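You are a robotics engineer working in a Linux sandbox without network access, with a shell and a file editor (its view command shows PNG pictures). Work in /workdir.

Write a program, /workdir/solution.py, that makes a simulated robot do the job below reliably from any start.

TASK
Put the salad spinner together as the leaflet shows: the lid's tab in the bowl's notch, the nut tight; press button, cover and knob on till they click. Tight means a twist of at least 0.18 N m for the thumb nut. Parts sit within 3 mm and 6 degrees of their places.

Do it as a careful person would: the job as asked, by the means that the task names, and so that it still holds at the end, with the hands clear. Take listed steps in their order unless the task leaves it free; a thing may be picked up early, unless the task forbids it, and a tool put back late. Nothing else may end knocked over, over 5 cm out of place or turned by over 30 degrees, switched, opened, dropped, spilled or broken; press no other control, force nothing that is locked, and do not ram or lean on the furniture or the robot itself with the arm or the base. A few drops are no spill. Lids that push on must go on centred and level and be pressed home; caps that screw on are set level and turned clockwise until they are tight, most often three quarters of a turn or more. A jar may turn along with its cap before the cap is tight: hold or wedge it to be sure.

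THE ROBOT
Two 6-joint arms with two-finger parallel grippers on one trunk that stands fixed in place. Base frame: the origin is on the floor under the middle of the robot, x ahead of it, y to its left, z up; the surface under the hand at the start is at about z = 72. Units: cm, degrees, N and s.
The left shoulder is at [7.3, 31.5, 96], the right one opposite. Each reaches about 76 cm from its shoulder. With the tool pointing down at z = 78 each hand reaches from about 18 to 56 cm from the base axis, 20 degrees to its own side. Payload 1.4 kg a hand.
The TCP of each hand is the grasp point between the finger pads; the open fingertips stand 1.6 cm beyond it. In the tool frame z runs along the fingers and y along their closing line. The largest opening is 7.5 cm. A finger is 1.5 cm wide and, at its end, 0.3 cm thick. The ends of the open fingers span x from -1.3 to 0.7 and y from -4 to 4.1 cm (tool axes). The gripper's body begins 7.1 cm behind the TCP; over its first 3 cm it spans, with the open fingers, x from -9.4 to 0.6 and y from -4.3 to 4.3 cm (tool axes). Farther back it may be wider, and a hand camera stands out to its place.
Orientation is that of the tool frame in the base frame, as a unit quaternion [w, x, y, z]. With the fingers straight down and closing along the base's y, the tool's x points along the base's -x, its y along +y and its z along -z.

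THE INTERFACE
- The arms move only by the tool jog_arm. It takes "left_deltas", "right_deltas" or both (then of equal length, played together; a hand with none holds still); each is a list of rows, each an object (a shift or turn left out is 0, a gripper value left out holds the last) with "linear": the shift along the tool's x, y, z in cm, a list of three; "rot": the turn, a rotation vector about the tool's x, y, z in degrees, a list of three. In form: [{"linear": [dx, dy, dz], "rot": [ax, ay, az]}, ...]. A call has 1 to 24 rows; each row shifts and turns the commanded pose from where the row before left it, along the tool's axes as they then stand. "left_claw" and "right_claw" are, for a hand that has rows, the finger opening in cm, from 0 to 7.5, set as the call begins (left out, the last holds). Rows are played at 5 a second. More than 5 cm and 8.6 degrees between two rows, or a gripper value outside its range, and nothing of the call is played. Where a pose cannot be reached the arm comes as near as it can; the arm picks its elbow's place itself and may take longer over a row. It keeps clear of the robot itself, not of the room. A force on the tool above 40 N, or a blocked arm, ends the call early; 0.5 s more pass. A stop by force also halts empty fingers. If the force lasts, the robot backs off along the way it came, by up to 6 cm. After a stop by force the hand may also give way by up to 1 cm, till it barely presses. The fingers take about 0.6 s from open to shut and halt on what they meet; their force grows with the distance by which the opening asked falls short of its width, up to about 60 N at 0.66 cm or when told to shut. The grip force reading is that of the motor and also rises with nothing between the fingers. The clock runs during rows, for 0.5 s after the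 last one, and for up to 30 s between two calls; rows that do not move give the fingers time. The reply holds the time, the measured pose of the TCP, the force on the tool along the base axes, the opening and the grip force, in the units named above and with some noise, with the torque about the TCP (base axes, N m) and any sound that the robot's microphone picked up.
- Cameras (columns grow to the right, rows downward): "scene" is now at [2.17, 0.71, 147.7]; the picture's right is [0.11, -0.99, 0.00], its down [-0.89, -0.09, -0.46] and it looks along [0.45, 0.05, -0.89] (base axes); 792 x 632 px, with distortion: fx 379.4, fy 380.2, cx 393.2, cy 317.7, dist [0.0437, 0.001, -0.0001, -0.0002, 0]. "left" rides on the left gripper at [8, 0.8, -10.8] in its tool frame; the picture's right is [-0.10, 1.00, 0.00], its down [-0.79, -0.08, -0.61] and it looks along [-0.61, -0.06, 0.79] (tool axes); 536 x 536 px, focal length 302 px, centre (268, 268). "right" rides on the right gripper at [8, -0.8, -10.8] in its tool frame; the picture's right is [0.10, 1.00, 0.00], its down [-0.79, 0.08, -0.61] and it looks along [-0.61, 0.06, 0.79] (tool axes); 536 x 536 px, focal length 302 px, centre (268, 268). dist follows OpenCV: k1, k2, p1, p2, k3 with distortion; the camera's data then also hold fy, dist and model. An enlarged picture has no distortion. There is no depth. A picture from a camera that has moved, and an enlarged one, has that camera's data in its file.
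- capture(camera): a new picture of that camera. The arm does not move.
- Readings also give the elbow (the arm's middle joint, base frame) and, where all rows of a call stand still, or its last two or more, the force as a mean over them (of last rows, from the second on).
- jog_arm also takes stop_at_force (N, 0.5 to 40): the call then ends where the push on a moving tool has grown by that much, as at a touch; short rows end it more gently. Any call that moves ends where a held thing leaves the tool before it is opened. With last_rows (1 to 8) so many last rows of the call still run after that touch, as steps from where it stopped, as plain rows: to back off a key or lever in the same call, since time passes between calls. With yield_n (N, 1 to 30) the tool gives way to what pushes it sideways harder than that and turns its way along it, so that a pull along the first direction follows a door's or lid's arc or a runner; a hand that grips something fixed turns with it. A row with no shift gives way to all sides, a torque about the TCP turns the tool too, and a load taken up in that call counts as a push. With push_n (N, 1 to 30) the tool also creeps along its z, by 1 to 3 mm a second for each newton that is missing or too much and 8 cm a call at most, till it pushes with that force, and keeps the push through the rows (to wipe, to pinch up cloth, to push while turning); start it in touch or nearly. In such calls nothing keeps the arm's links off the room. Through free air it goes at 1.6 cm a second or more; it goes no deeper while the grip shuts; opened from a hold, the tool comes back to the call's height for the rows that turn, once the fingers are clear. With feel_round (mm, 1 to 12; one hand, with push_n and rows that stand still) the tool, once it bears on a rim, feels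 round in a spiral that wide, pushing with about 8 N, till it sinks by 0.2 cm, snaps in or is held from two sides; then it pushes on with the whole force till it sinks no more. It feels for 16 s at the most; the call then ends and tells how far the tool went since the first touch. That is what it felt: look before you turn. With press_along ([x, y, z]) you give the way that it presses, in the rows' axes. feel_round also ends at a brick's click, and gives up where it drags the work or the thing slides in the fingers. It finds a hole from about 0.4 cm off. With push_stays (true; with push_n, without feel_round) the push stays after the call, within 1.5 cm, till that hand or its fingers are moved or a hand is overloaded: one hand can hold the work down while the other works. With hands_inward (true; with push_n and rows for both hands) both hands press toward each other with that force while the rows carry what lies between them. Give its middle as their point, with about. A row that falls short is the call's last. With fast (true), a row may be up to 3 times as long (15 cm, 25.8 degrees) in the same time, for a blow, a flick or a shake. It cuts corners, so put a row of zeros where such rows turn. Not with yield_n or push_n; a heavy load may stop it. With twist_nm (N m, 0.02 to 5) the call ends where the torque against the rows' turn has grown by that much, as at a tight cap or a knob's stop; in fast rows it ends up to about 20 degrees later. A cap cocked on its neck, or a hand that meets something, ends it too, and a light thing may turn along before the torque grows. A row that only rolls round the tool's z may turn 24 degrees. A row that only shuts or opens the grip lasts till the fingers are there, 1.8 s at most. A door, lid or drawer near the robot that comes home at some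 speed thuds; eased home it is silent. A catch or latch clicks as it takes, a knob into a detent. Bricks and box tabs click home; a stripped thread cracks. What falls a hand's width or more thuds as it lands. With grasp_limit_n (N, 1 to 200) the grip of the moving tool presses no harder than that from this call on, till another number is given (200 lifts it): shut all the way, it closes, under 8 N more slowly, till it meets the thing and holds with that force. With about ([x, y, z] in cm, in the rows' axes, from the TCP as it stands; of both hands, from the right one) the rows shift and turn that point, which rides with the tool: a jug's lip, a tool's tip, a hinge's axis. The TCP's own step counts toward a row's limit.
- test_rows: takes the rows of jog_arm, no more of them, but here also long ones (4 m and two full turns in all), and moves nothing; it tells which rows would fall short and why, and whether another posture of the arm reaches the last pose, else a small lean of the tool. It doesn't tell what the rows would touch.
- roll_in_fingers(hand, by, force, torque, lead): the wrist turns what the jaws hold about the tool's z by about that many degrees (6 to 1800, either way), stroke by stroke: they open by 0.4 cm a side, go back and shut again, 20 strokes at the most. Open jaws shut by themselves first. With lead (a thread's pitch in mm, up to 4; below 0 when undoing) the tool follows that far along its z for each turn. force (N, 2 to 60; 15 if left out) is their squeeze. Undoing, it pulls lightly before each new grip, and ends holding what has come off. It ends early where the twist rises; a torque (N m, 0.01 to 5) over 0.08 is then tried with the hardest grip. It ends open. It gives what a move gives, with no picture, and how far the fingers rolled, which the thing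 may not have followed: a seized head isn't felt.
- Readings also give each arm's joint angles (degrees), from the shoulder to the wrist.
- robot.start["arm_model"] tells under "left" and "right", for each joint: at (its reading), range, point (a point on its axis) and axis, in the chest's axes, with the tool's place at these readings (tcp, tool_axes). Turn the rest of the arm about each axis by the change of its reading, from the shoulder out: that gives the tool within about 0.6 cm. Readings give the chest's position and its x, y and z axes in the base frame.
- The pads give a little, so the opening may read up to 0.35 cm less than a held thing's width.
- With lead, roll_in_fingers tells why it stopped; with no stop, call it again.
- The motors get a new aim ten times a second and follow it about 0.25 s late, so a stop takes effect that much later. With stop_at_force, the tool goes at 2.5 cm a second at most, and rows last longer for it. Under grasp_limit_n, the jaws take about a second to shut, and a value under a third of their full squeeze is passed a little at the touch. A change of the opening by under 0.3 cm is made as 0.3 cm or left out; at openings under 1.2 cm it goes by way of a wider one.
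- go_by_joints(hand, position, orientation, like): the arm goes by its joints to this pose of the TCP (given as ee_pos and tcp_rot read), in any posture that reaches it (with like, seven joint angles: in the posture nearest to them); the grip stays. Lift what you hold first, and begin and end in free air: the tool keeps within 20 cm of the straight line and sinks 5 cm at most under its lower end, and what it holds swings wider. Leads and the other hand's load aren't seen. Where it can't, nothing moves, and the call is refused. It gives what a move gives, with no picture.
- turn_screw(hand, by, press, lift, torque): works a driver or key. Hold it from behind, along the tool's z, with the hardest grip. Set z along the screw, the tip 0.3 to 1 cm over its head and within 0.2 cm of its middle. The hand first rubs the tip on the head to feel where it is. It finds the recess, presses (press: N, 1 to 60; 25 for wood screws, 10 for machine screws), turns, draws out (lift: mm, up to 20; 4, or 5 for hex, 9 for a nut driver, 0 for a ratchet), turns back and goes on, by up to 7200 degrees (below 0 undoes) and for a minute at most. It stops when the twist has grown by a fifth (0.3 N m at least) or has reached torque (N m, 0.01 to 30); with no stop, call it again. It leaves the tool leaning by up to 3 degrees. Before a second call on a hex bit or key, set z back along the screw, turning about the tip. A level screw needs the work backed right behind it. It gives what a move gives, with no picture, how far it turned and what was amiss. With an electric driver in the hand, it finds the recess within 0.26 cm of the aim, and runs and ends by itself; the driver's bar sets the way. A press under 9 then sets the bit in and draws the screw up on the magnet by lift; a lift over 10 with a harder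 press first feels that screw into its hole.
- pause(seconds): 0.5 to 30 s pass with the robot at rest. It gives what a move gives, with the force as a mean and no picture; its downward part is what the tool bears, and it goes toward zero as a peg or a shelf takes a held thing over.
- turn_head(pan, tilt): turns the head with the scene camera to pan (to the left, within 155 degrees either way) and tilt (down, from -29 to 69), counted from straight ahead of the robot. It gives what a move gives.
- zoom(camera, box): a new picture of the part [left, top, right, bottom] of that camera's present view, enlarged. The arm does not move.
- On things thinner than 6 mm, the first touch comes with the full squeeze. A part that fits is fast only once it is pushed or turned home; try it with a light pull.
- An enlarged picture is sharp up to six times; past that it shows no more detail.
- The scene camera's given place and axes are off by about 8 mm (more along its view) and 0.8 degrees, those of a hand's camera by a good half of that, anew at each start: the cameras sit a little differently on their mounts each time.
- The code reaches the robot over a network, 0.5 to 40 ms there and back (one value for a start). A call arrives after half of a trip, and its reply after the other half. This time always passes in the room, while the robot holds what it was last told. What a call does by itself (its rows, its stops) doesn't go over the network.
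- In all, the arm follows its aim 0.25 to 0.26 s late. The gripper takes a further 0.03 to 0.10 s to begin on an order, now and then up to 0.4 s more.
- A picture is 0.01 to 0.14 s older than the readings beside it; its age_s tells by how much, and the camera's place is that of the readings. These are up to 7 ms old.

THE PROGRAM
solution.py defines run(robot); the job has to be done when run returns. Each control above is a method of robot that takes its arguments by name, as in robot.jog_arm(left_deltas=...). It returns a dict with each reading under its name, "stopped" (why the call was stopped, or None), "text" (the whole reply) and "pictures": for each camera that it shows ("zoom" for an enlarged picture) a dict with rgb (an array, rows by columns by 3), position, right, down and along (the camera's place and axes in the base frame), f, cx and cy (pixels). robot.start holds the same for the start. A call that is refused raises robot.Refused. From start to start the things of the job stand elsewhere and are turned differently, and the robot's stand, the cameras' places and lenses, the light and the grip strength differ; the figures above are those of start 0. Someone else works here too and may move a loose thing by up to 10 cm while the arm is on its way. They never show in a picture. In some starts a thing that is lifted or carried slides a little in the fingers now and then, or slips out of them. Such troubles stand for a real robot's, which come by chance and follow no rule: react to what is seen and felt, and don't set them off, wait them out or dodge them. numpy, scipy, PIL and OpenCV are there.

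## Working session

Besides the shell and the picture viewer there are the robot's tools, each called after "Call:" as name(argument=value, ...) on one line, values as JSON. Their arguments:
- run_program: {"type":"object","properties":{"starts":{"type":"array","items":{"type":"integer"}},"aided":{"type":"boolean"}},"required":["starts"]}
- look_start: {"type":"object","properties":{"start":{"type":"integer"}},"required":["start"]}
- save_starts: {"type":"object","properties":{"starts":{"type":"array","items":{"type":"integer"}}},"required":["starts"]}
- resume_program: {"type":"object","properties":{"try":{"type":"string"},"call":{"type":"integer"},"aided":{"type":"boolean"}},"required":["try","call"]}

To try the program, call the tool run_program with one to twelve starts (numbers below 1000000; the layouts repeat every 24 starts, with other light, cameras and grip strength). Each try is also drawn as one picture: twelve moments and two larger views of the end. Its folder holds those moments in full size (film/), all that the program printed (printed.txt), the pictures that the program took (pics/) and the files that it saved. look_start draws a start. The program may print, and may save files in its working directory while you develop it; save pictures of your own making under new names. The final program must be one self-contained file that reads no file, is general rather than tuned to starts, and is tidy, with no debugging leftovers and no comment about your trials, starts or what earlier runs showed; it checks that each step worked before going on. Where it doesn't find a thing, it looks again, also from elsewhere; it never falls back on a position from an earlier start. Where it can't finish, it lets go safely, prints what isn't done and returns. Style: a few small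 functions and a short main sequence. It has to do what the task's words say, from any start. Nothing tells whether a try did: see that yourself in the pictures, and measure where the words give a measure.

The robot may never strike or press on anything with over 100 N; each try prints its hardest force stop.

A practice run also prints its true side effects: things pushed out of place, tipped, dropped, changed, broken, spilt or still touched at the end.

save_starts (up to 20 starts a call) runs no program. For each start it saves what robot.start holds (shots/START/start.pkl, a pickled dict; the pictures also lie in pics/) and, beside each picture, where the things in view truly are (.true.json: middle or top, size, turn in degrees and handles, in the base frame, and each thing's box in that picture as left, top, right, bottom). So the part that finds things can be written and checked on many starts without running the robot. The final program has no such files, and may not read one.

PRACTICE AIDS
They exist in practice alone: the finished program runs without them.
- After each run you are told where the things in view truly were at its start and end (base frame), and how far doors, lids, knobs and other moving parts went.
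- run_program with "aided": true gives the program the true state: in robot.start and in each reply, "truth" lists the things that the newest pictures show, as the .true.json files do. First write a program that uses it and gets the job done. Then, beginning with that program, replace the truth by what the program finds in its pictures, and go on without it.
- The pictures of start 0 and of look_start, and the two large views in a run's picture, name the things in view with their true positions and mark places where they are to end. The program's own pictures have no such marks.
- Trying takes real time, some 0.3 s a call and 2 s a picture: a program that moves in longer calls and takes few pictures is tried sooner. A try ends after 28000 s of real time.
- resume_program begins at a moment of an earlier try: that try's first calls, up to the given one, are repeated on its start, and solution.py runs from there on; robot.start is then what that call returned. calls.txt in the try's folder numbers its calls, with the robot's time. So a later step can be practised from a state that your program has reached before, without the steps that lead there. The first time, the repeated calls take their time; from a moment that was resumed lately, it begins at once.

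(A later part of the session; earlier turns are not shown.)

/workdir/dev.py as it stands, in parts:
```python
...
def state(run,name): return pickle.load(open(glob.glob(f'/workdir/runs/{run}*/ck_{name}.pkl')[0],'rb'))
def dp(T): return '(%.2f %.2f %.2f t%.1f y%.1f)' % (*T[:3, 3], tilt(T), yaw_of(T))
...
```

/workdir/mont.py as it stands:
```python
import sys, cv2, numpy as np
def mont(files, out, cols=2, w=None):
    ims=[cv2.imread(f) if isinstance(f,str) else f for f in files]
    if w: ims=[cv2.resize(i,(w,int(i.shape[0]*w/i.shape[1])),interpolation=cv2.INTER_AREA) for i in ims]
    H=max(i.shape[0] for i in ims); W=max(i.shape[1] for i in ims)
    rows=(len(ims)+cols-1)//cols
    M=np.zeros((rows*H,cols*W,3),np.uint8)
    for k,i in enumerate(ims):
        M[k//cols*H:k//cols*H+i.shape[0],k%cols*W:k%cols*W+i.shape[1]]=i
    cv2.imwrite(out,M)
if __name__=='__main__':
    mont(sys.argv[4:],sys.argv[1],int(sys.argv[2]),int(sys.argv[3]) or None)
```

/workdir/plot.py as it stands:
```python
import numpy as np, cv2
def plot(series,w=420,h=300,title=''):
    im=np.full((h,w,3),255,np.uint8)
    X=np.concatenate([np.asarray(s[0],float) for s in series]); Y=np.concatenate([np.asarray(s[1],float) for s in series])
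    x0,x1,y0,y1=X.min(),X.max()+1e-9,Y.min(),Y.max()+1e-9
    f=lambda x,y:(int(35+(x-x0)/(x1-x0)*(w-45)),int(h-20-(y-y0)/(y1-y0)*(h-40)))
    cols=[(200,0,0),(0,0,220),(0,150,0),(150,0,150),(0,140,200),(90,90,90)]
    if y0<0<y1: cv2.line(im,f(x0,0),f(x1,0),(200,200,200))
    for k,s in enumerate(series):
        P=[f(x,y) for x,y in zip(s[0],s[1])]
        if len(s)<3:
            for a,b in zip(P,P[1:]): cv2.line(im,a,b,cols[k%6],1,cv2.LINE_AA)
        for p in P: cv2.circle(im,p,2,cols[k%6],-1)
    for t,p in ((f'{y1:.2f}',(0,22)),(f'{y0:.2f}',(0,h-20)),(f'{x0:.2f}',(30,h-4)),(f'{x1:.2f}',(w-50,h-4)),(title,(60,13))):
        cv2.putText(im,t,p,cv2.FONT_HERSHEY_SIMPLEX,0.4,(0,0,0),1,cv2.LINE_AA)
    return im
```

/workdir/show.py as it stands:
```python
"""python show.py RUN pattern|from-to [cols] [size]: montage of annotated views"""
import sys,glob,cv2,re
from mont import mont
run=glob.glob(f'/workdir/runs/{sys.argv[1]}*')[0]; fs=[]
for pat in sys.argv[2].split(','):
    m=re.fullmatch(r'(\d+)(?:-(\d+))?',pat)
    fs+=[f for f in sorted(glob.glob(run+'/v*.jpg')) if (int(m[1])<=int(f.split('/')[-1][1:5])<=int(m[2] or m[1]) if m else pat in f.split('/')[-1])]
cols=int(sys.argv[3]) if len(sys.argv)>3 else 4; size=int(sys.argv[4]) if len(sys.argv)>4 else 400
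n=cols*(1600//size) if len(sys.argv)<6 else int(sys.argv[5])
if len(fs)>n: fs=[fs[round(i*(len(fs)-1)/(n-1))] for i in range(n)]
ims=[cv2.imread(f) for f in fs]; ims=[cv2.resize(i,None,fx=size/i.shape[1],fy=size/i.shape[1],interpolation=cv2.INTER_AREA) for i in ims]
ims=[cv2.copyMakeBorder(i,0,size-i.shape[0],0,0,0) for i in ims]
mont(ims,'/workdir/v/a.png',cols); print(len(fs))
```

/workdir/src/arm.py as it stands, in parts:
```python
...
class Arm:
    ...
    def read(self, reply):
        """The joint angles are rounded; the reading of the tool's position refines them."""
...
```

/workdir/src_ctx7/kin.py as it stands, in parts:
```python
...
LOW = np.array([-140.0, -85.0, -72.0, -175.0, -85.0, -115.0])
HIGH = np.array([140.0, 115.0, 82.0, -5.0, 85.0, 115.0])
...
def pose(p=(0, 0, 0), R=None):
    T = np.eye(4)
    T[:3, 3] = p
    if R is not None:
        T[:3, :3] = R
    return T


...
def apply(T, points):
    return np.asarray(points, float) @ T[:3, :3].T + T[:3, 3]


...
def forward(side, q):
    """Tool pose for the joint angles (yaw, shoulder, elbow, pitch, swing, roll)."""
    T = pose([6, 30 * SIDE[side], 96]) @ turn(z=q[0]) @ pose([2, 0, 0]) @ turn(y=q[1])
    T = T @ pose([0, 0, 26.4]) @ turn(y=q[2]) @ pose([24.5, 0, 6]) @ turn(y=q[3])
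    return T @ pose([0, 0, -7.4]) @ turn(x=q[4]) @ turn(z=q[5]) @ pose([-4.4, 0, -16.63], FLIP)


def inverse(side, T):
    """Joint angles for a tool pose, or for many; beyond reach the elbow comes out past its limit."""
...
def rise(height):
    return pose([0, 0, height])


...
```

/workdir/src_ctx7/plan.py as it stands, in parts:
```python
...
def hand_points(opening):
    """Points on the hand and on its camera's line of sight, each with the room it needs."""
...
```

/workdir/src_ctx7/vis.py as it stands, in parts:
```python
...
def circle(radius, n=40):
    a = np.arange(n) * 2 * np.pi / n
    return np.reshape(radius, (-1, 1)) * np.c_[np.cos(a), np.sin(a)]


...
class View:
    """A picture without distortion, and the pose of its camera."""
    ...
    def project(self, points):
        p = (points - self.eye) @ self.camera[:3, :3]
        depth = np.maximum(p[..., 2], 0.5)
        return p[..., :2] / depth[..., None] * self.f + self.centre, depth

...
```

View /workdir/runs/046_start2/film.png

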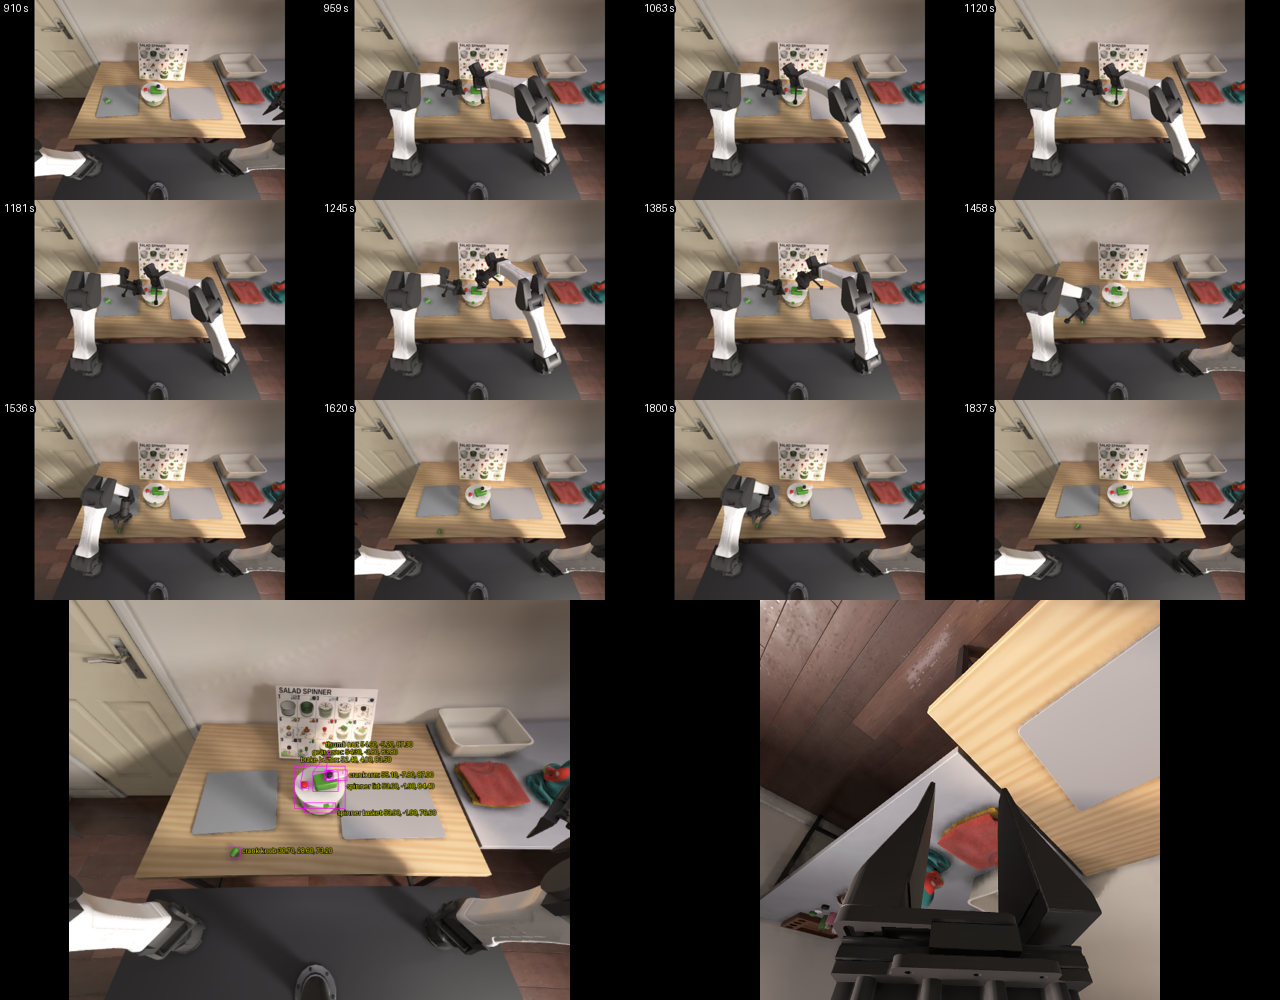

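```bash
cd /workdir && awk '$1>=1209 && $1<=1330' runs/046_start2/log.txt | cut -c1-220 | grep -v sight\ knob; python show.py 046 lost_lid,track_lid 4 400
```

```text
1209 1461   laid (31.70 26.31 73.09 t85.3 y-29.9) lowest 72.00
1216 1470   track lid 0.86 [ 0.   -0.    0.   -0.    0.05 -0.07]
1216 1470   crank 0.86 (53.14 -0.71 85.85 t0.6 y-99.7) [0.04 0.12 0.56]
1217 1470   refind knob 0.86 (31.49 25.97 72.97 t86.6 y-28.5)
1217 1470   plan knob left home cost 0.42 q [-16.82  67.5  -16.87 -12.31   6.99  -9.66] [-36.41  42.39 -10.1  -79.75  -3.78  -2.18] grip [-0.87  0.    2.19]
1232 1489   at grip [ 0.01 -0.04 -0.14  0.77  1.08 -0.14]
1234 1493   gripped 2.30 want 2.40 [-0.02 -0.05 -0.17  0.63  1.25 -0.15]
1237 1494   held 0.92 [ 0.    0.08  0.07 -0.34 -0.6  -0.42] opening 2.30
1237 1494 == checkpoint held knob real 990 cpu 34
1240 1500   lid 0.92 [-0.36 -0.78  0.18 -0.28  0.51  5.67]
1240 1500   mate 0.85 [-0.   -0.09  0.03  0.41  0.16  0.93]
1245 1504   lid 0.00 [0. 0. 0. 0. 0. 0.]
1245 1504   MISHAP knob the lid is out of sight
1247 1510    REPLY go_by_joints ['the left forearm leant on something, up to 7 N']
1248 1510    REPLY go_by_joints ['the left forearm leant on something, up to 7 N']
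1249 1511    REPLY go_by_joints ['the left forearm leant on something, up to 8 N']
1249 1511   laid (31.92 25.85 76.05 t88.1 y-29.8) lowest 74.89
1250 1512    REPLY go_by_joints ['the left forearm leant on something, up to 8 N']
1251 1513    REPLY jog_arm ['the left forearm leant on something, up to 5 N']
1256 1520   track lid 0.83 [-0.31 -0.58 -0.    0.    0.    6.46]
1256 1520   crank 0.86 (53.28 -1.30 85.77 t0.2 y-92.8) [0.03 0.04 0.22]
1257 1520   refind knob 0.01 (32.42 26.84 79.75 t91.2 y-31.2)
1259 1520   find knob [26.4 26.4 73.7] 0.80 (25.83 28.12 70.61 t81.3 y-17.6)
1259 1520   plan knob left home cost 0.36 q [-13.78  57.16   5.84 -24.43   3.49  -3.28] [-37.87  47.98 -23.44 -66.92   2.34   3.57] grip [-0.88  0.    2.36]
1274 1542   at grip [-0.08  0.01 -0.34 -0.64  1.08  0.8 ]
1276 1545   gripped 2.32 want 2.40 [-0.12 -0.05 -0.37 -0.7   1.19  0.78]
1279 1547   held 0.92 [-0.05 -0.    0.1  -0.46 -0.88  2.24] opening 2.32
1279 1547 == checkpoint held knob real 1033 cpu 43
1282 1552   lid 0.39 [-0.7  -1.51  0.33 -0.56  0.92  2.41]
1282 1552   MISHAP knob the lid is out of sight
1289 1563   laid (25.03 27.50 73.47 t86.7 y-17.3) lowest 72.38
1296 1571   track lid 0.78 [-0.66 -1.41 -0.    0.02  0.16 13.11]
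1296 1571   crank 0.87 (53.31 -2.61 85.89 t0.5 y-79.4) [0.06 0.15 0.51]
1297 1571   refind knob 0.81 (24.83 27.34 73.13 t84.7 y-18.7)
1297 1571   plan knob left home cost 0.37 q [-11.61  55.68   8.12 -26.65   0.69  -5.61] [-37.79  49.24 -22.29 -74.38   1.37   2.13] grip [-0.87  0.    2.19]
1309 1590   at grip [-0.1  -0.04 -0.01 -0.13  1.16 -0.29]
1311 1593   gripped 2.32 want 2.40 [-0.15 -0.06 -0.01 -0.14  1.33 -0.3 ]
1314 1595   held 0.92 [ 0.03  0.06  0.06 -0.14 -0.34  0.38] opening 2.32
1314 1595 == checkpoint held knob real 1064 cpu 51
1317 1601   lid 0.38 [ 0.16  0.05 -0.04 -0.04  0.34  0.21]
1317 1601   MISHAP knob the lid is out of sight
1325 1613   laid (24.90 27.52 73.39 t86.0 y-20.2) lowest 72.30
16
```

View /workdir/v/a.png

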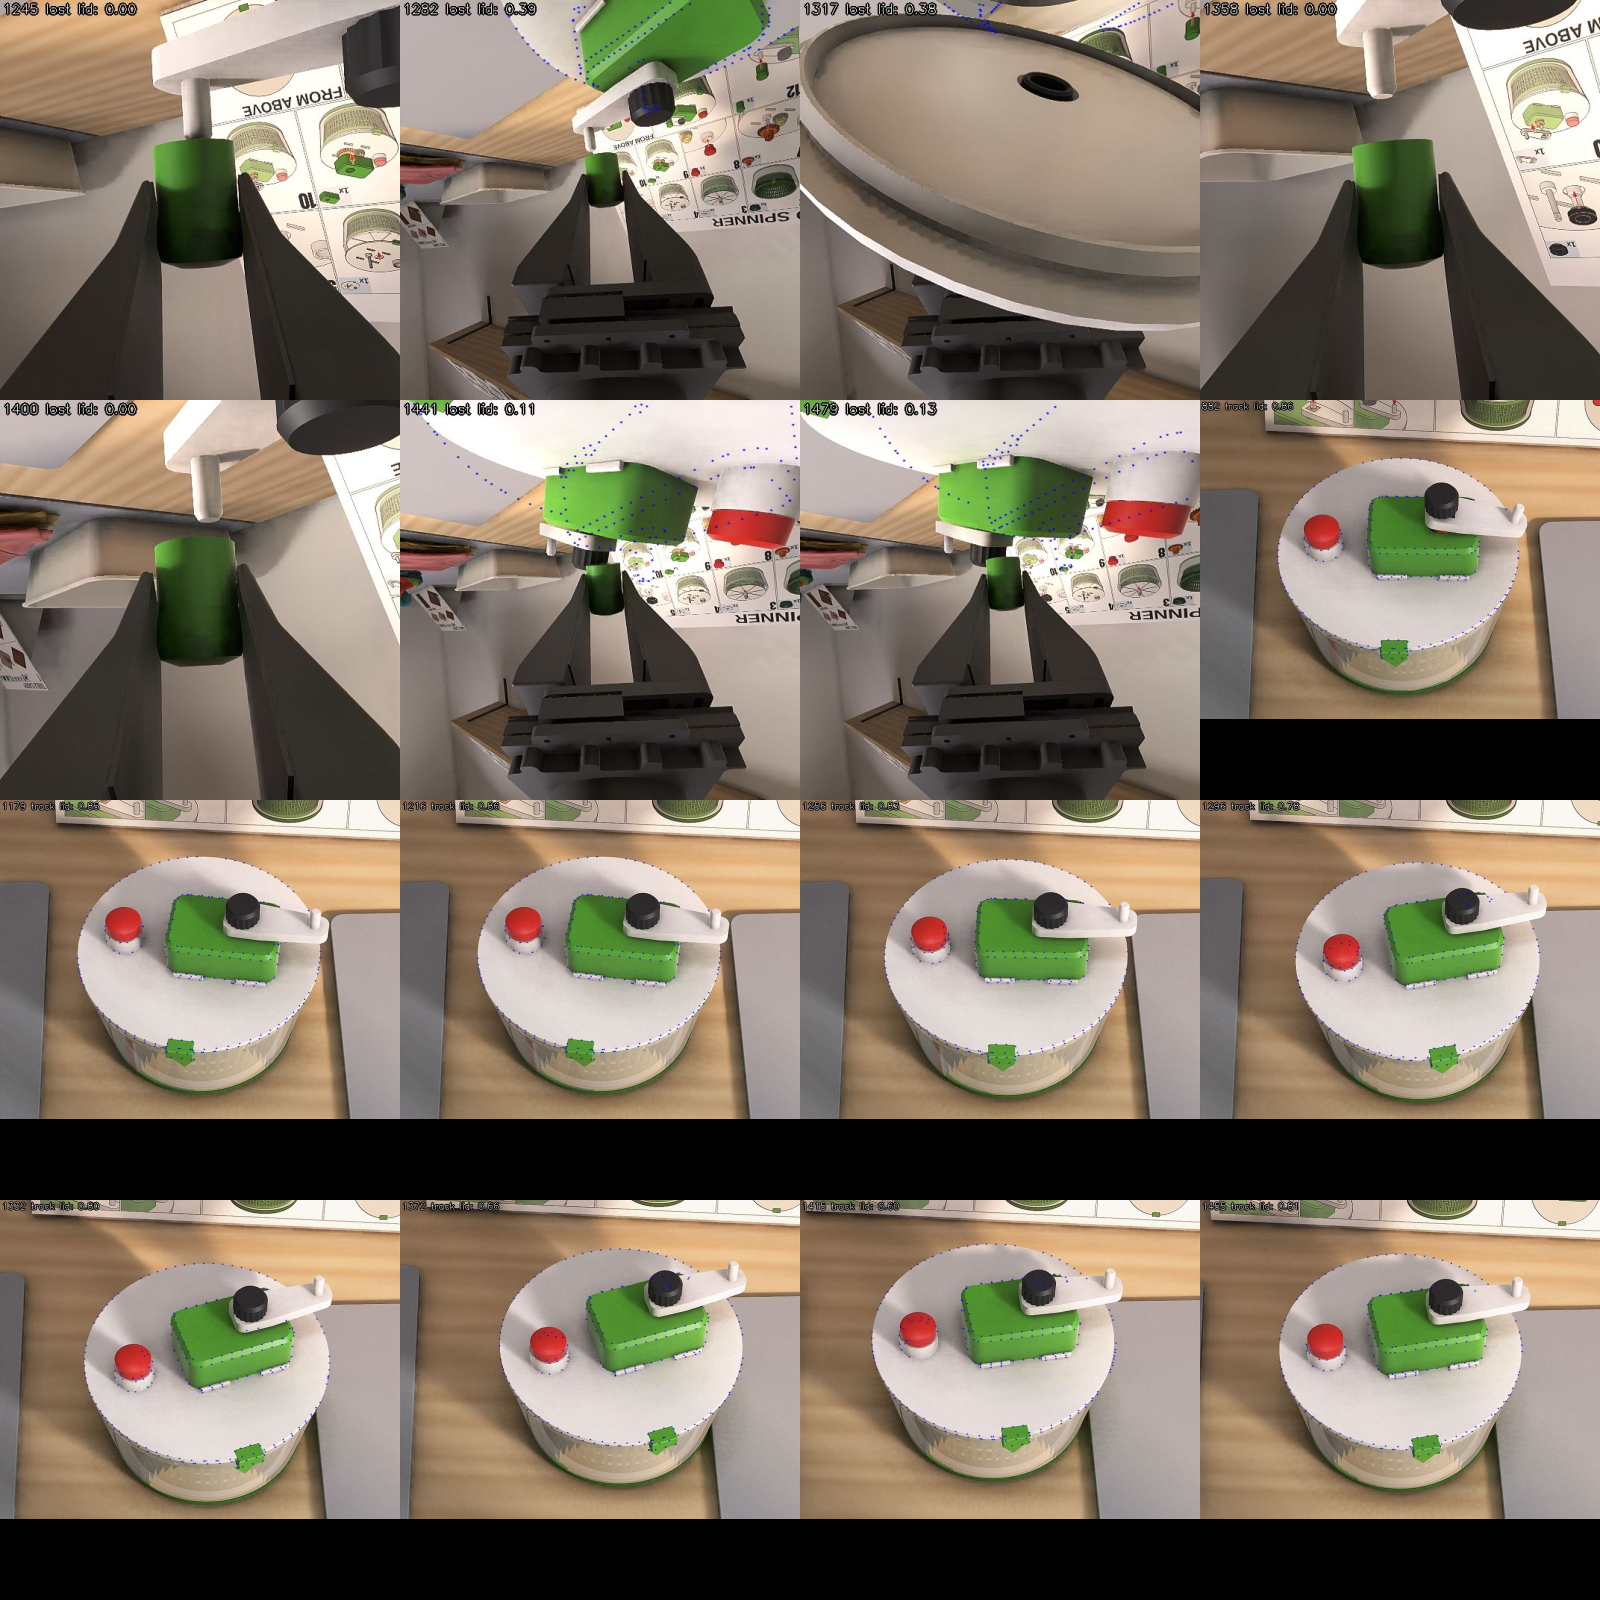

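```bash
cd /workdir && cat > an32.py <<'EOF'
from dev import *
import sys
m=pickle.load(open(glob.glob(f'/workdir/runs/{sys.argv[1]}*/moves.pkl')[0],'rb'))
for r in m:
    if any(int(a)<=r['call']<=int(b) for a,b in zip(sys.argv[2::2],sys.argv[3::2])):
        T=forward(r['side'],r['q'])
        print(r['call'],r['side'][0],'aim',r['aim'].round(1),'q',r['q'].round(1),'tcp',T[:3,3].round(1),'cam',apply(T,(8,0,-10.8)).round(1),'F',r['ft_force'],r['grip_width'])
EOF
python an32.py 046 1234 1251 1311 1318 1436 1442
```

```text
1234 l aim [-16.7  68.3 -19.3 -10.8   7.6 -10.6] q [-16.7  68.7 -19.1 -10.6   7.6 -10.6] tcp [34.4 24.6 75.1] cam [35.1 24.4 88.5] F [3.2, -1.5, 0.3] 2.3
1235 l aim [-16.7  62.  -17.3  -6.4   7.7 -10.5] q [-16.6  62.9 -17.5  -8.1   7.6 -10.7] tcp [34.8 24.6 78.5] cam [35.1 24.5 91.9] F [3.3, -0.8, -1.4] 2.3
1236 l aim [-16.7  60.3 -17.   -5.1   7.7 -10.5] q [-16.7  62.1 -17.4  -6.7   7.6 -10.7] tcp [34.6 24.6 79.3] cam [35.1 24.5 92.7] F [5.0, -2.2, -1.7] 2.3
1238 l aim [-36.2  39.   -9.1 -79.6  -4.5  -2. ] q [-35.9  38.2  -9.4 -78.3  -4.4  -2.3] tcp [52.4 -4.9 91.3] cam [42.2  3.8 92.2] F [0.2, -1.8, 0.6] 2.3
1239 l aim [-36.2  39.5  -8.1 -81.1  -4.5  -2. ] q [-36.   38.2  -8.4 -80.3  -4.3  -2.2] tcp [52.5 -5.1 91.1] cam [42.4  3.7 91.8] F [1.3, -0.1, 1.1] 2.3
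1241 l aim [-38.2  42.2 -14.6 -76.1   2.5   4.3] q [-38.   40.6 -12.9 -77.9   0.7   2.6] tcp [52.8 -6.5 91.2] cam [41.9  1.4 92. ] F [-5.0, 3.2, -1.0] 2.3
1242 l aim [-38.   40.4 -13.3 -76.    3.1   4.8] q [-37.9  40.5 -12.9 -77.1   2.3   3.9] tcp [52.8 -6.  91.1] cam [41.7  1.5 92. ] F [-0.7, 0.9, -0.5] 2.3
1243 l aim [-37.9  42.7 -15.8 -75.1   0.8   2.7] q [-37.8  41.  -14.2 -76.4   1.6   3.6] tcp [53.  -6.3 91.3] cam [41.9  1.3 92.2] F [-3.8, 3.8, 0.4] 2.3
1244 l aim [-37.8  43.5 -14.7 -77.9   1.7   5. ] q [-37.8  42.2 -14.2 -76.4   1.6   4. ] tcp [52.9 -6.2 90.1] cam [41.8  1.3 91.3] F [-2.3, 2.2, 0.6] 2.3
1246 l aim [-19.8  63.9 -15.2  -8.8   1.1  -2.6] q [-20.1  63.  -16.   -7.9   1.7  -3.2] tcp [32.6 21.1 78.3] cam [33.2 21.  91.7] F [-0.3, 0.2, 0.9] 2.3
1247 l aim [-19.9  65.8 -14.2  -9.2   1.   -2.6] q [-19.9  63.3 -14.9  -8.3   1.7  -3.1] tcp [32.1 21.3 78. ] cam [33.  21.1 91.4] F [0.6, 0.8, 2.0] 2.3
1248 l aim [-19.9  66.7 -15.2  -9.6   3.3  -4.3] q [-19.9  63.4 -15.   -8.3   2.3  -3.5] tcp [32.2 21.5 77.9] cam [33.  21.3 91.3] F [-2.9, 1.1, 3.3] 2.3
1249 l aim [-19.9  67.3 -15.3 -10.1   2.4  -3.4] q [-20.   63.5 -15.   -8.4   2.4  -3.6] tcp [32.2 21.5 77.9] cam [33.  21.3 91.3] F [-4.1, 0.9, 4.6] 2.3
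1250 l aim [-20.   63.3 -15.3  -8.3   2.5  -3.5] q [-19.9  63.3 -15.   -8.4   2.4  -3.6] tcp [32.3 21.5 77.9] cam [33.1 21.3 91.4] F [-1.2, -0.2, -0.4] 2.3
1251 l aim [-20.   63.3 -15.3  -8.3   2.5  -3.5] q [-19.9  63.3 -15.   -8.4   2.4  -3.6] tcp [32.3 21.5 78. ] cam [33.1 21.3 91.4] F [1.3, 0.6, -0.5] 3.5
1311 l aim [-11.4  56.5   6.  -25.1   1.7  -6.2] q [-11.4  57.1   6.1 -25.2   1.7  -6.2] tcp [28.1 26.5 75. ] cam [28.6 27.  88.4] F [-0.1, 0.7, 0.2] 2.32
1312 l aim [-11.4  50.2   7.6 -20.2   1.7  -6.2] q [-11.4  51.3   7.  -21.8   1.7  -6.2] tcp [28.5 26.4 78.1] cam [28.7 27.  91.5] F [2.4, -0.8, -1.9] 2.32
1313 l aim [-11.4  48.3   7.9 -18.7   1.7  -6.2] q [-11.4  49.8   7.4 -20.1   1.7  -6.2] tcp [28.2 26.5 79.2] cam [28.5 27.  92.6] F [2.2, -0.2, -0.6] 2.32
1315 l aim [-37.9  46.2 -21.5 -74.3   1.8   2.3] q [-37.4  44.4 -22.1 -72.    3.    1.8] tcp [54.8 -6.4 92.2] cam [43.7  1.1 93.1] F [-0.1, 0.7, 2.4] 2.3
1316 l aim [-37.9  46.6 -20.3 -75.8   1.8   2.3] q [-37.4  44.6 -21.9 -74.3   2.5   1.8] tcp [55.2 -6.9 92.5] cam [44.1  0.6 92.9] F [-0.6, 1.7, 3.2] 2.3
1318 l aim [-11.7  52.6   6.9 -21.    1.8  -6.2] q [-12.   51.4   6.5 -19.5   1.9  -5.9] tcp [28.1 26.3 78.8] cam [28.7 26.7 92.2] F [0.9, -0.1, 0.1] 2.3
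1436 l aim [-12.3  56.8  -6.2 -11.6  10.6  -8.4] q [-12.3  57.5  -6.3 -13.4  10.7  -8.7] tcp [32.6 28.  78.8] cam [32.8 27.2 92.2] F [3.3, -0.8, -1.7] 2.26
1437 l aim [-12.3  55.1  -5.8 -10.2  10.6  -8.4] q [-12.3  56.7  -6.1 -11.9  10.7  -8.7] tcp [32.3 28.1 79.7] cam [32.7 27.2 93.1] F [3.1, -0.7, -1.6] 2.26
1439 l aim [-38.7  49.6 -26.4 -72.    0.3   0.7] q [-38.2  48.4 -27.9 -68.5   1.6   0.1] tcp [54.8 -7.8 91.2] cam [44.1  0.2 92.5] F [-0.6, 1.8, 1.2] 2.26
1440 l aim [-38.7  49.9 -25.1 -73.5   0.3   0.7] q [-38.2  48.4 -26.  -71.1   1.6   0.1] tcp [54.9 -7.9 90.6] cam [44.2  0.2 91.7] F [-0.1, 1.1, 2.6] 2.26
1442 l aim [-12.2  59.8  -7.3 -14.   10.6  -8.6] q [-12.5  58.8  -7.9 -12.7  10.4  -8.1] tcp [32.8 27.8 78.6] cam [33.1 26.8 92. ] F [-0.1, -0.5, 0.6] 2.26
```

```bash
cd /workdir && cat > an33.py <<'EOF'
from dev import *
s=state('046','held_knob'); print(s['calls'], s['move'][:2], s['move'][3], dp(s['move'][4]), dp(s['move'][5]))
for n,p in s['parts'].items(): print(n, dp(p['pose']), p['placed'])
a=s['arms'][0]; print(a['offsets'], a['shim'], a['q'], a['learnt'])
EOF
python an33.py; sed -n '1236,1241p' runs/046_start2/calls.txt; python show.py 046 1237-1245 3 530 6; python - <<'EOF'
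import cv2,glob,numpy as np
a=cv2.imread('/workdir/v/a.png'); f=sorted(glob.glob('/workdir/runs/046_start2/film/*'))
print(f)
b=np.hstack([cv2.resize(cv2.imread(x)[60:330,130:460],(795,650)) for x in (f[7],f[8])])
w=max(a.shape[1],b.shape[1]); pad=lambda i:cv2.copyMakeBorder(i,0,0,0,w-i.shape[1],0)
cv2.imwrite('/workdir/v/a.png',np.vstack([pad(a),pad(b)]))
EOF
```

```text
1476 ('knob', 'left') 2.4 (55.03 -9.82 86.63 t0.0 y-36.0) (28.74 29.81 73.46 t88.7 y-21.7)
bowl (53.49 -1.00 71.99 t0.0 y-78.6) True
basket (53.49 -1.00 72.89 t0.0 y26.4) True
drive plate (53.49 -1.00 80.71 t0.0 y101.4) True
lid (53.49 -1.00 82.28 t0.0 y-78.6) True
bush (53.49 -1.00 81.68 t0.0 y-48.6) True
small gear (53.48 -1.00 83.16 t0.0 y10.8) True
large gear (54.17 -4.39 83.13 t0.0 y-78.7) True
button (52.30 4.88 82.30 t0.0 y-33.6) True
cover (53.89 -3.01 82.28 t0.0 y-78.6) True
crank (54.17 -4.39 85.73 t0.0 y-81.0) True
nut (54.17 -4.39 86.60 t0.0 y18.6) True
knob (29.05 29.80 77.81 t87.2 y-21.1) False
[-0.37 -0.3   0.96 -3.19  1.53  0.29 -1.45  0.23  0.34] [[ 1. -0. -0.  0.]
 [-0.  1.  0.  0.]
 [-0.  0.  1.  0.]
 [ 0.  0.  0.  1.]] [-12.9   54.31  -1.8  -15.6   12.2   -8.4 ] [[ 0.01  0.28 -0.06  0.09  0.02  0.07]
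 [-0.    0.4  -0.01 -0.57 -0.02 -0.12]]
1236 1494.5 s go_by_joints
1237 1494.5 s zoom
1238 1499.1 s jog_arm
1239 1499.8 s go_by_joints
1240 1499.8 s zoom
1241 1501.8 s go_by_joints
3
['/workdir/runs/046_start2/film/00_910s.png', '/workdir/runs/046_start2/film/01_959s.png', '/workdir/runs/046_start2/film/02_1063s.png', '/workdir/runs/046_start2/film/03_1120s.png', '/workdir/runs/046_start2/film/04_1181s.png', '/workdir/runs/046_start2/film/05_1245s.png', '/workdir/runs/046_start2/film/06_1385s.png', '/workdir/runs/046_start2/film/07_1458s.png', '/workdir/runs/046_start2/film/08_1536s.png', '/workdir/runs/046_start2/film/09_1620s.png', '/workdir/runs/046_start2/film/10_1800s.png', '/workdir/runs/046_start2/film/11_1837s.png']
```

View /workdir/v/a.png

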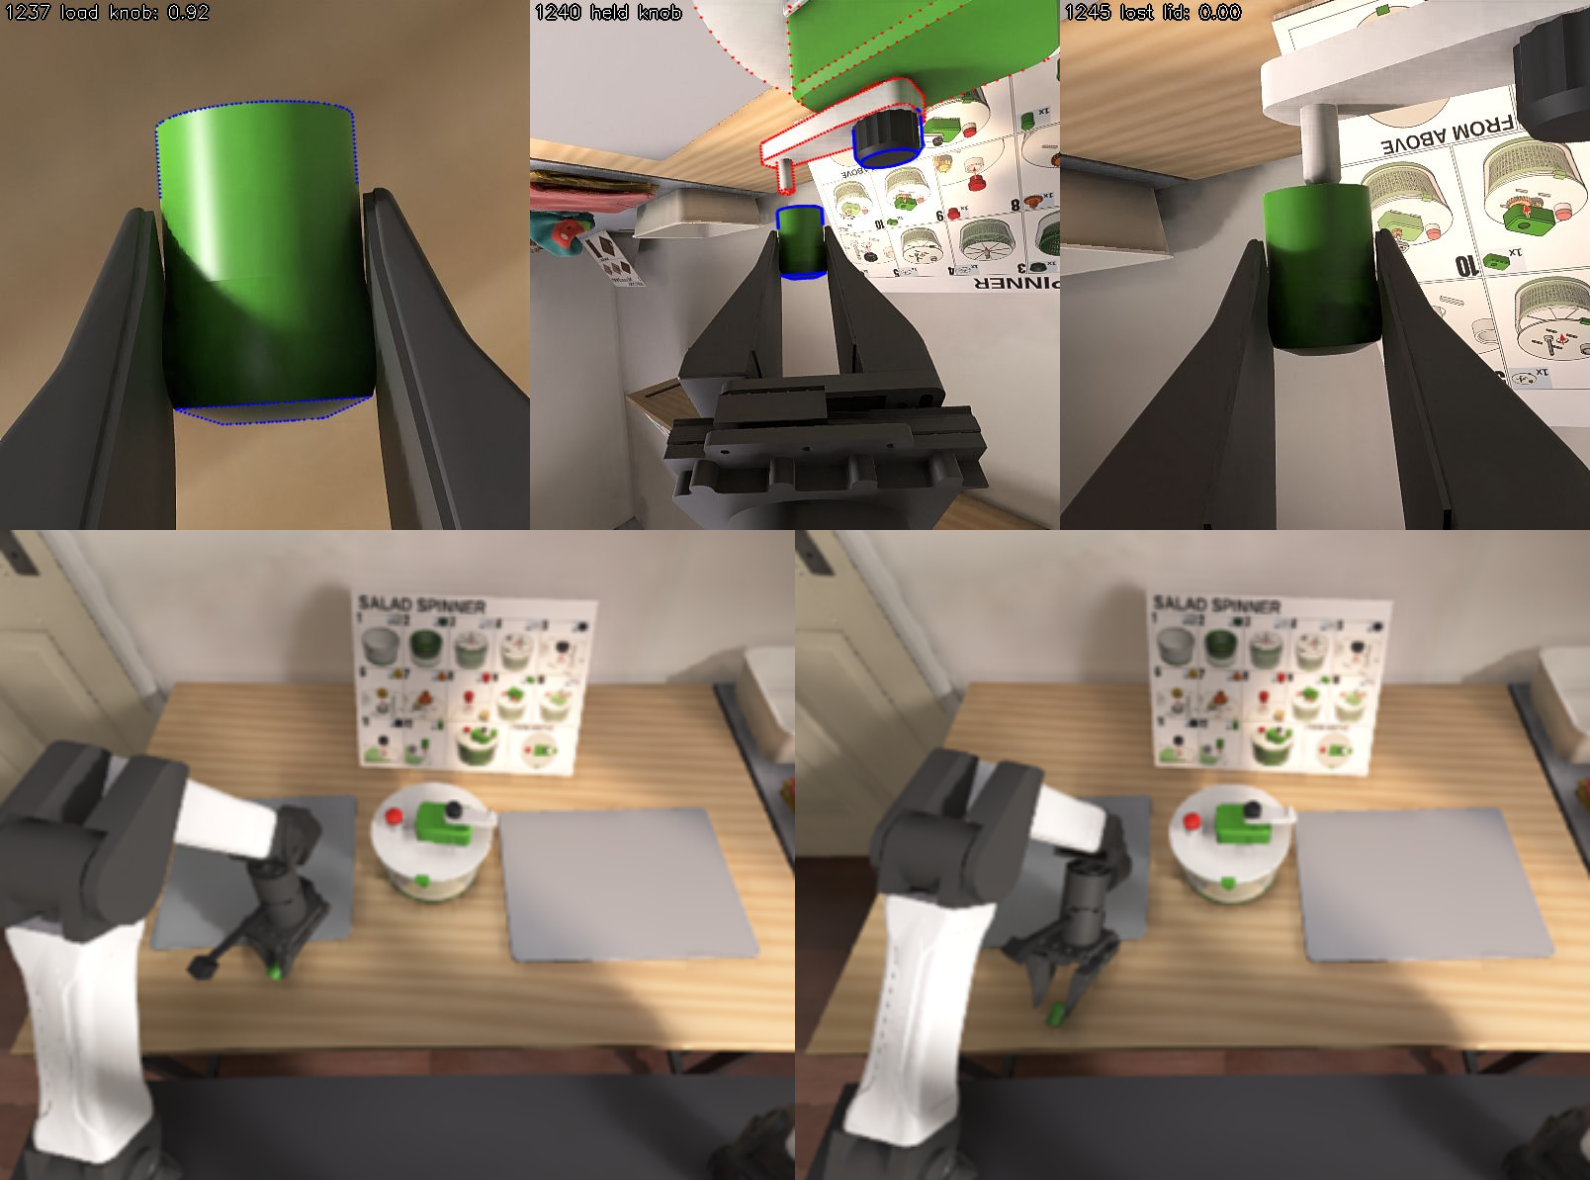

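```bash
cd /workdir
python - <<'EOF'
import sys; sys.path.insert(0,'/workdir')
from dev import *
a=np.clip(inverse('left',rise(13)@forward('left',np.array([-11.4,49.8,7.4,-20.1,1.7,-6.2]))),LOW,HIGH); b=np.array([-37.4,44.6,-21.9,-74.3,2.5,1.8])
for s in np.linspace(0,1,9):
    T=forward('left',a+(b-a)*s); print(s,T[:3,3],apply(T,(8,0,-10.8)))
EOF
cat > solution.py <<'EOF'
import pickle
exec(open('/workdir/src/kin.py').read()) if False else None
EOF
cat src/kin.py > solution.py; cat >> solution.py <<'EOF'
import pickle
def run(robot):
    robot.turn_head(pan=0, tilt=57)
    out=[]
    for q in ([-60,35,0,-20,0,0],[-60,35,0,-60,0,0],[-60,30,-5,-35,60,0],[-60,30,-5,-35,-60,40]):
        q=np.array(q,float); T=forward('left',q)
        r=robot.go_by_joints(hand='left',position=T[:3,3].tolist(),orientation=np.roll(Rotation.from_matrix(T[:3,:3]).as_quat(),1).tolist(),like=[-q[0],q[1],0,q[2]+90,q[3]+90,q[4]+90,q[5]])
        z=robot.zoom(camera='scene',box=[200,150,580,453])
        out.append((r['left_joint angles'],z['pictures']['zoom']))
    pickle.dump(out,open('w.pkl','wb'))
EOF
```

```text
0.0 [30.45 26.06 90.04] [ 29.07  26.89 103.39]
0.125 [34.28 23.56 87.85] [ 30.64  24.91 100.72]
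0.25 [38.24 20.51 86.31] [32.51 22.59 98.29]
0.375 [42.15 16.9  85.49] [34.6 19.9 96.2]
0.5 [45.83 12.79 85.42] [36.79 16.79 94.52]
0.625 [49.13  8.23 86.11] [38.96 13.28 93.31]
0.75 [51.88  3.34 87.55] [41.    9.38 92.63]
0.875 [53.95 -1.76 89.7 ] [42.77  5.15 92.5 ]
1.0 [55.25 -6.92 92.51] [44.16  0.66 92.94]
```

Call:
run_program(starts=[2], aided=true)

```text
start 2: the program crashed; ended at 1 s after 2 calls; force stops 0; side effects: none; picture: runs/047_start2/film.png
truly, at the start (base frame, cm): spinner basket middle [55.1, -19.3, 76.5], turned -89.0 degrees; drive plate middle [60.6, -42.5, 75.2], turned -135.0 degrees; spinner lid middle [58.3, 26.8, 76.0], turned -87.0 degrees; bearing bush middle [38.2, 30.0, 73.1], turned -29.0 degrees; small gear middle [38.5, 20.0, 73.3], turned -87.0 degrees; large gear middle [37.1, 45.7, 74.3], turned 8.0 degrees; crank arm middle [40.4, -25.5, 74.1], turned 146.0 degrees; brake button middle [43.8, 44.2, 74.0], turned -34.0 degrees; gear cover middle [35.9, 7.0, 73.6], turned 134.0 degrees; thumb nut middle [37.4, -43.0, 73.5], turned -26.0 degrees; crank knob middle [51.5, 39.9, 74.0], turned 47.0 degrees; spinner bowl middle [55.0, 3.0, 76.9], turned -90.0 degrees; right drying board middle [50.8, -29.4, 72.4], turned -89.0 degrees; left drying board middle [53.8, 31.5, 72.4], turned -87.0 degrees
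truly, at the end (base frame, cm): spinner basket middle [55.1, -19.3, 76.5], turned -89.0 degrees; drive plate middle [60.6, -42.5, 75.2], turned -135.0 degrees; spinner lid middle [58.3, 26.8, 76.0], turned -87.0 degrees; bearing bush middle [38.2, 30.0, 73.1], turned -29.0 degrees; small gear middle [38.5, 20.0, 73.3], turned -87.0 degrees; large gear middle [37.1, 45.7, 74.3], turned 8.0 degrees; crank arm middle [40.4, -25.5, 74.1], turned 146.0 degrees; brake button middle [43.8, 44.2, 74.0], turned -34.0 degrees; gear cover middle [35.9, 7.0, 73.6], turned 134.0 degrees; thumb nut middle [37.4, -43.0, 73.5], turned -26.0 degrees; crank knob middle [51.5, 39.9, 74.0], turned 47.0 degrees; spinner bowl middle [55.0, 3.0, 76.9], turned -90.0 degrees; right drying board middle [50.8, -29.4, 72.4], turned -89.0 degrees; left drying board middle [53.8, 31.5, 72.4], turned -87.0 degrees
Traceback (most recent call last):
  File "solution.py", line 107, in run
    r=robot.go_by_joints(hand='left',position=T[:3,3].tolist(),orientation=np.roll(Rotation.from_matrix(T[:3,:3]).as_quat(),1).tolist(),like=[-q[0],q[1],0,q[2]+90,q[3]+90,q[4]+90,q[5]])
Refused: it found no way there; nothing moved
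```

```bash
cd /workdir && cat src/kin.py > solution.py; cat >> solution.py <<'EOF'
import pickle
def run(robot):
    robot.turn_head(pan=0, tilt=50)
    out=[]
    for q in ([0,20,-10,-30,0,0],[-35,20,-15,-25,0,0],[-35,25,-15,-75,0,0],[-35,25,-15,-45,70,0],[-35,25,-15,-45,-70,40],[-25,50,-25,-10,0,0]):
        q=np.array(q,float); T=forward('left',q)
        try:
            r=robot.go_by_joints(hand='left',position=T[:3,3].tolist(),orientation=np.roll(Rotation.from_matrix(T[:3,:3]).as_quat(),1).tolist(),like=[-q[0],q[1],0,q[2]+90,q[3]+90,q[4]+90,q[5]])
        except robot.Refused as e:
            print(q,e); continue
        z=robot.zoom(camera='scene',box=[150,120,510,407])
        out.append((r['left_joint angles'],z['pictures']['zoom']))
    pickle.dump(out,open('w.pkl','wb'))
EOF
```

```text
(no output)
```

Call:
run_program(starts=[2], aided=true)

```text
start 2: the program ran to its end; ended at 7 s after 12 calls; force stops 1, the hardest at 40 N; side effects: none; picture: runs/048_start2/film.png
truly, at the start (base frame, cm): spinner basket middle [55.1, -19.3, 76.5], turned -89.0 degrees; drive plate middle [60.6, -42.5, 75.2], turned -135.0 degrees; spinner lid middle [58.3, 26.8, 76.0], turned -87.0 degrees; bearing bush middle [38.2, 30.0, 73.1], turned -29.0 degrees; small gear middle [38.5, 20.0, 73.3], turned -87.0 degrees; large gear middle [37.1, 45.7, 74.3], turned 8.0 degrees; crank arm middle [40.4, -25.5, 74.1], turned 146.0 degrees; brake button middle [43.8, 44.2, 74.0], turned -34.0 degrees; gear cover middle [35.9, 7.0, 73.6], turned 134.0 degrees; thumb nut middle [37.4, -43.0, 73.5], turned -26.0 degrees; crank knob middle [51.5, 39.9, 74.0], turned 47.0 degrees; spinner bowl middle [55.0, 3.0, 76.9], turned -90.0 degrees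; right drying board middle [50.8, -29.4, 72.4], turned -89.0 degrees; left drying board middle [53.8, 31.5, 72.4], turned -87.0 degrees
truly, at the end (base frame, cm): spinner basket middle [55.1, -19.3, 76.5], turned -89.0 degrees; drive plate middle [60.6, -42.5, 75.2], turned -135.0 degrees; spinner lid middle [58.3, 26.8, 76.0], turned -87.0 degrees; bearing bush middle [38.2, 30.0, 73.1], turned -29.0 degrees; small gear middle [38.5, 20.0, 73.3], turned -87.0 degrees; large gear middle [37.1, 45.7, 74.3], turned 8.0 degrees; crank arm middle [40.4, -25.5, 74.1], turned 146.0 degrees; brake button middle [43.8, 44.2, 74.0], turned -34.0 degrees; gear cover middle [35.9, 7.0, 73.6], turned 134.0 degrees; thumb nut middle [37.4, -43.0, 73.5], turned -26.0 degrees; crank knob middle [51.5, 39.9, 74.0], turned 47.0 degrees; spinner bowl middle [55.0, 3.0, 76.9], turned -90.0 degrees; left drying board middle [53.8, 31.5, 72.4], turned -87.0 degrees; right drying board middle [50.8, -29.4, 72.4], turned -89.0 degrees
[-35.  25. -15. -45. -70.  40.] it found no way there; nothing moved
```

```bash
cd /workdir && cat > an34.py <<'EOF'
from dev import *
ims=[]
for a,z in pickle.load(open('runs/048_start2/w.pkl','rb')):
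    q=np.array([-a[0],a[1],a[3]-90,a[4]-90,a[5]-90,a[6]]); v=View(z); im=v.rgb[:,:,::-1].copy(); im=np.clip(im*1.6,0,255).astype(np.uint8)
    T=forward('left',q); W=forward('left',q*[1,1,1,1,0,0])@pose([-4.4,0,-16.63]); 
    W=pose(apply(T,[-4.4,0,-16.63]),W[:3,:3])
    for p,r,c in (((0,0,0),0.3,(0,0,255)),((-6.3,0,0),3.7,(255,0,0)),((0,0,-7.4),0.3,(0,255,0))):
        uv,d=v.project(apply(W,p)); cv2.circle(im,tuple(uv.astype(int)),int(r*v.f/d),c,1)
    for u in v.project(apply(T,hand_points(7.5)[:,:3]))[0]: cv2.circle(im,tuple(u.astype(int)),1,(0,255,255),-1)
    print(q,T[:3,3]); ims.append(cv2.resize(im,(600,479)))
mont(ims,'v/a.png',3)
EOF
python an34.py; cat runs/048_start2/calls.txt
```

```text
[  0.2  19.7  -9.  -27.4   0.2   2.7] [44.78 29.99 97.92]
[-34.3  19.1 -13.9 -26.7   0.4   0. ] [ 39.35   7.39 100.73]
[-34.8  24.  -14.2 -70.7   0.1   0.9] [ 52.58  -2.43 106.33]
[-34.8  23.8 -13.5 -48.1  65.   -1.1] [ 50.06  17.78 107.64]
[-25.1  49.7 -23.1 -12.1   4.8   0. ] [39.61 15.79 85.36]
1 1.2 s turn_head
2 2.2 s go_by_joints
3 2.2 s zoom
4 3.6 s go_by_joints
5 3.7 s zoom
6 4.7 s go_by_joints
7 4.7 s zoom
8 5.9 s go_by_joints
9 5.9 s zoom
10 7.1 s go_by_joints
11 7.1 s zoom
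```

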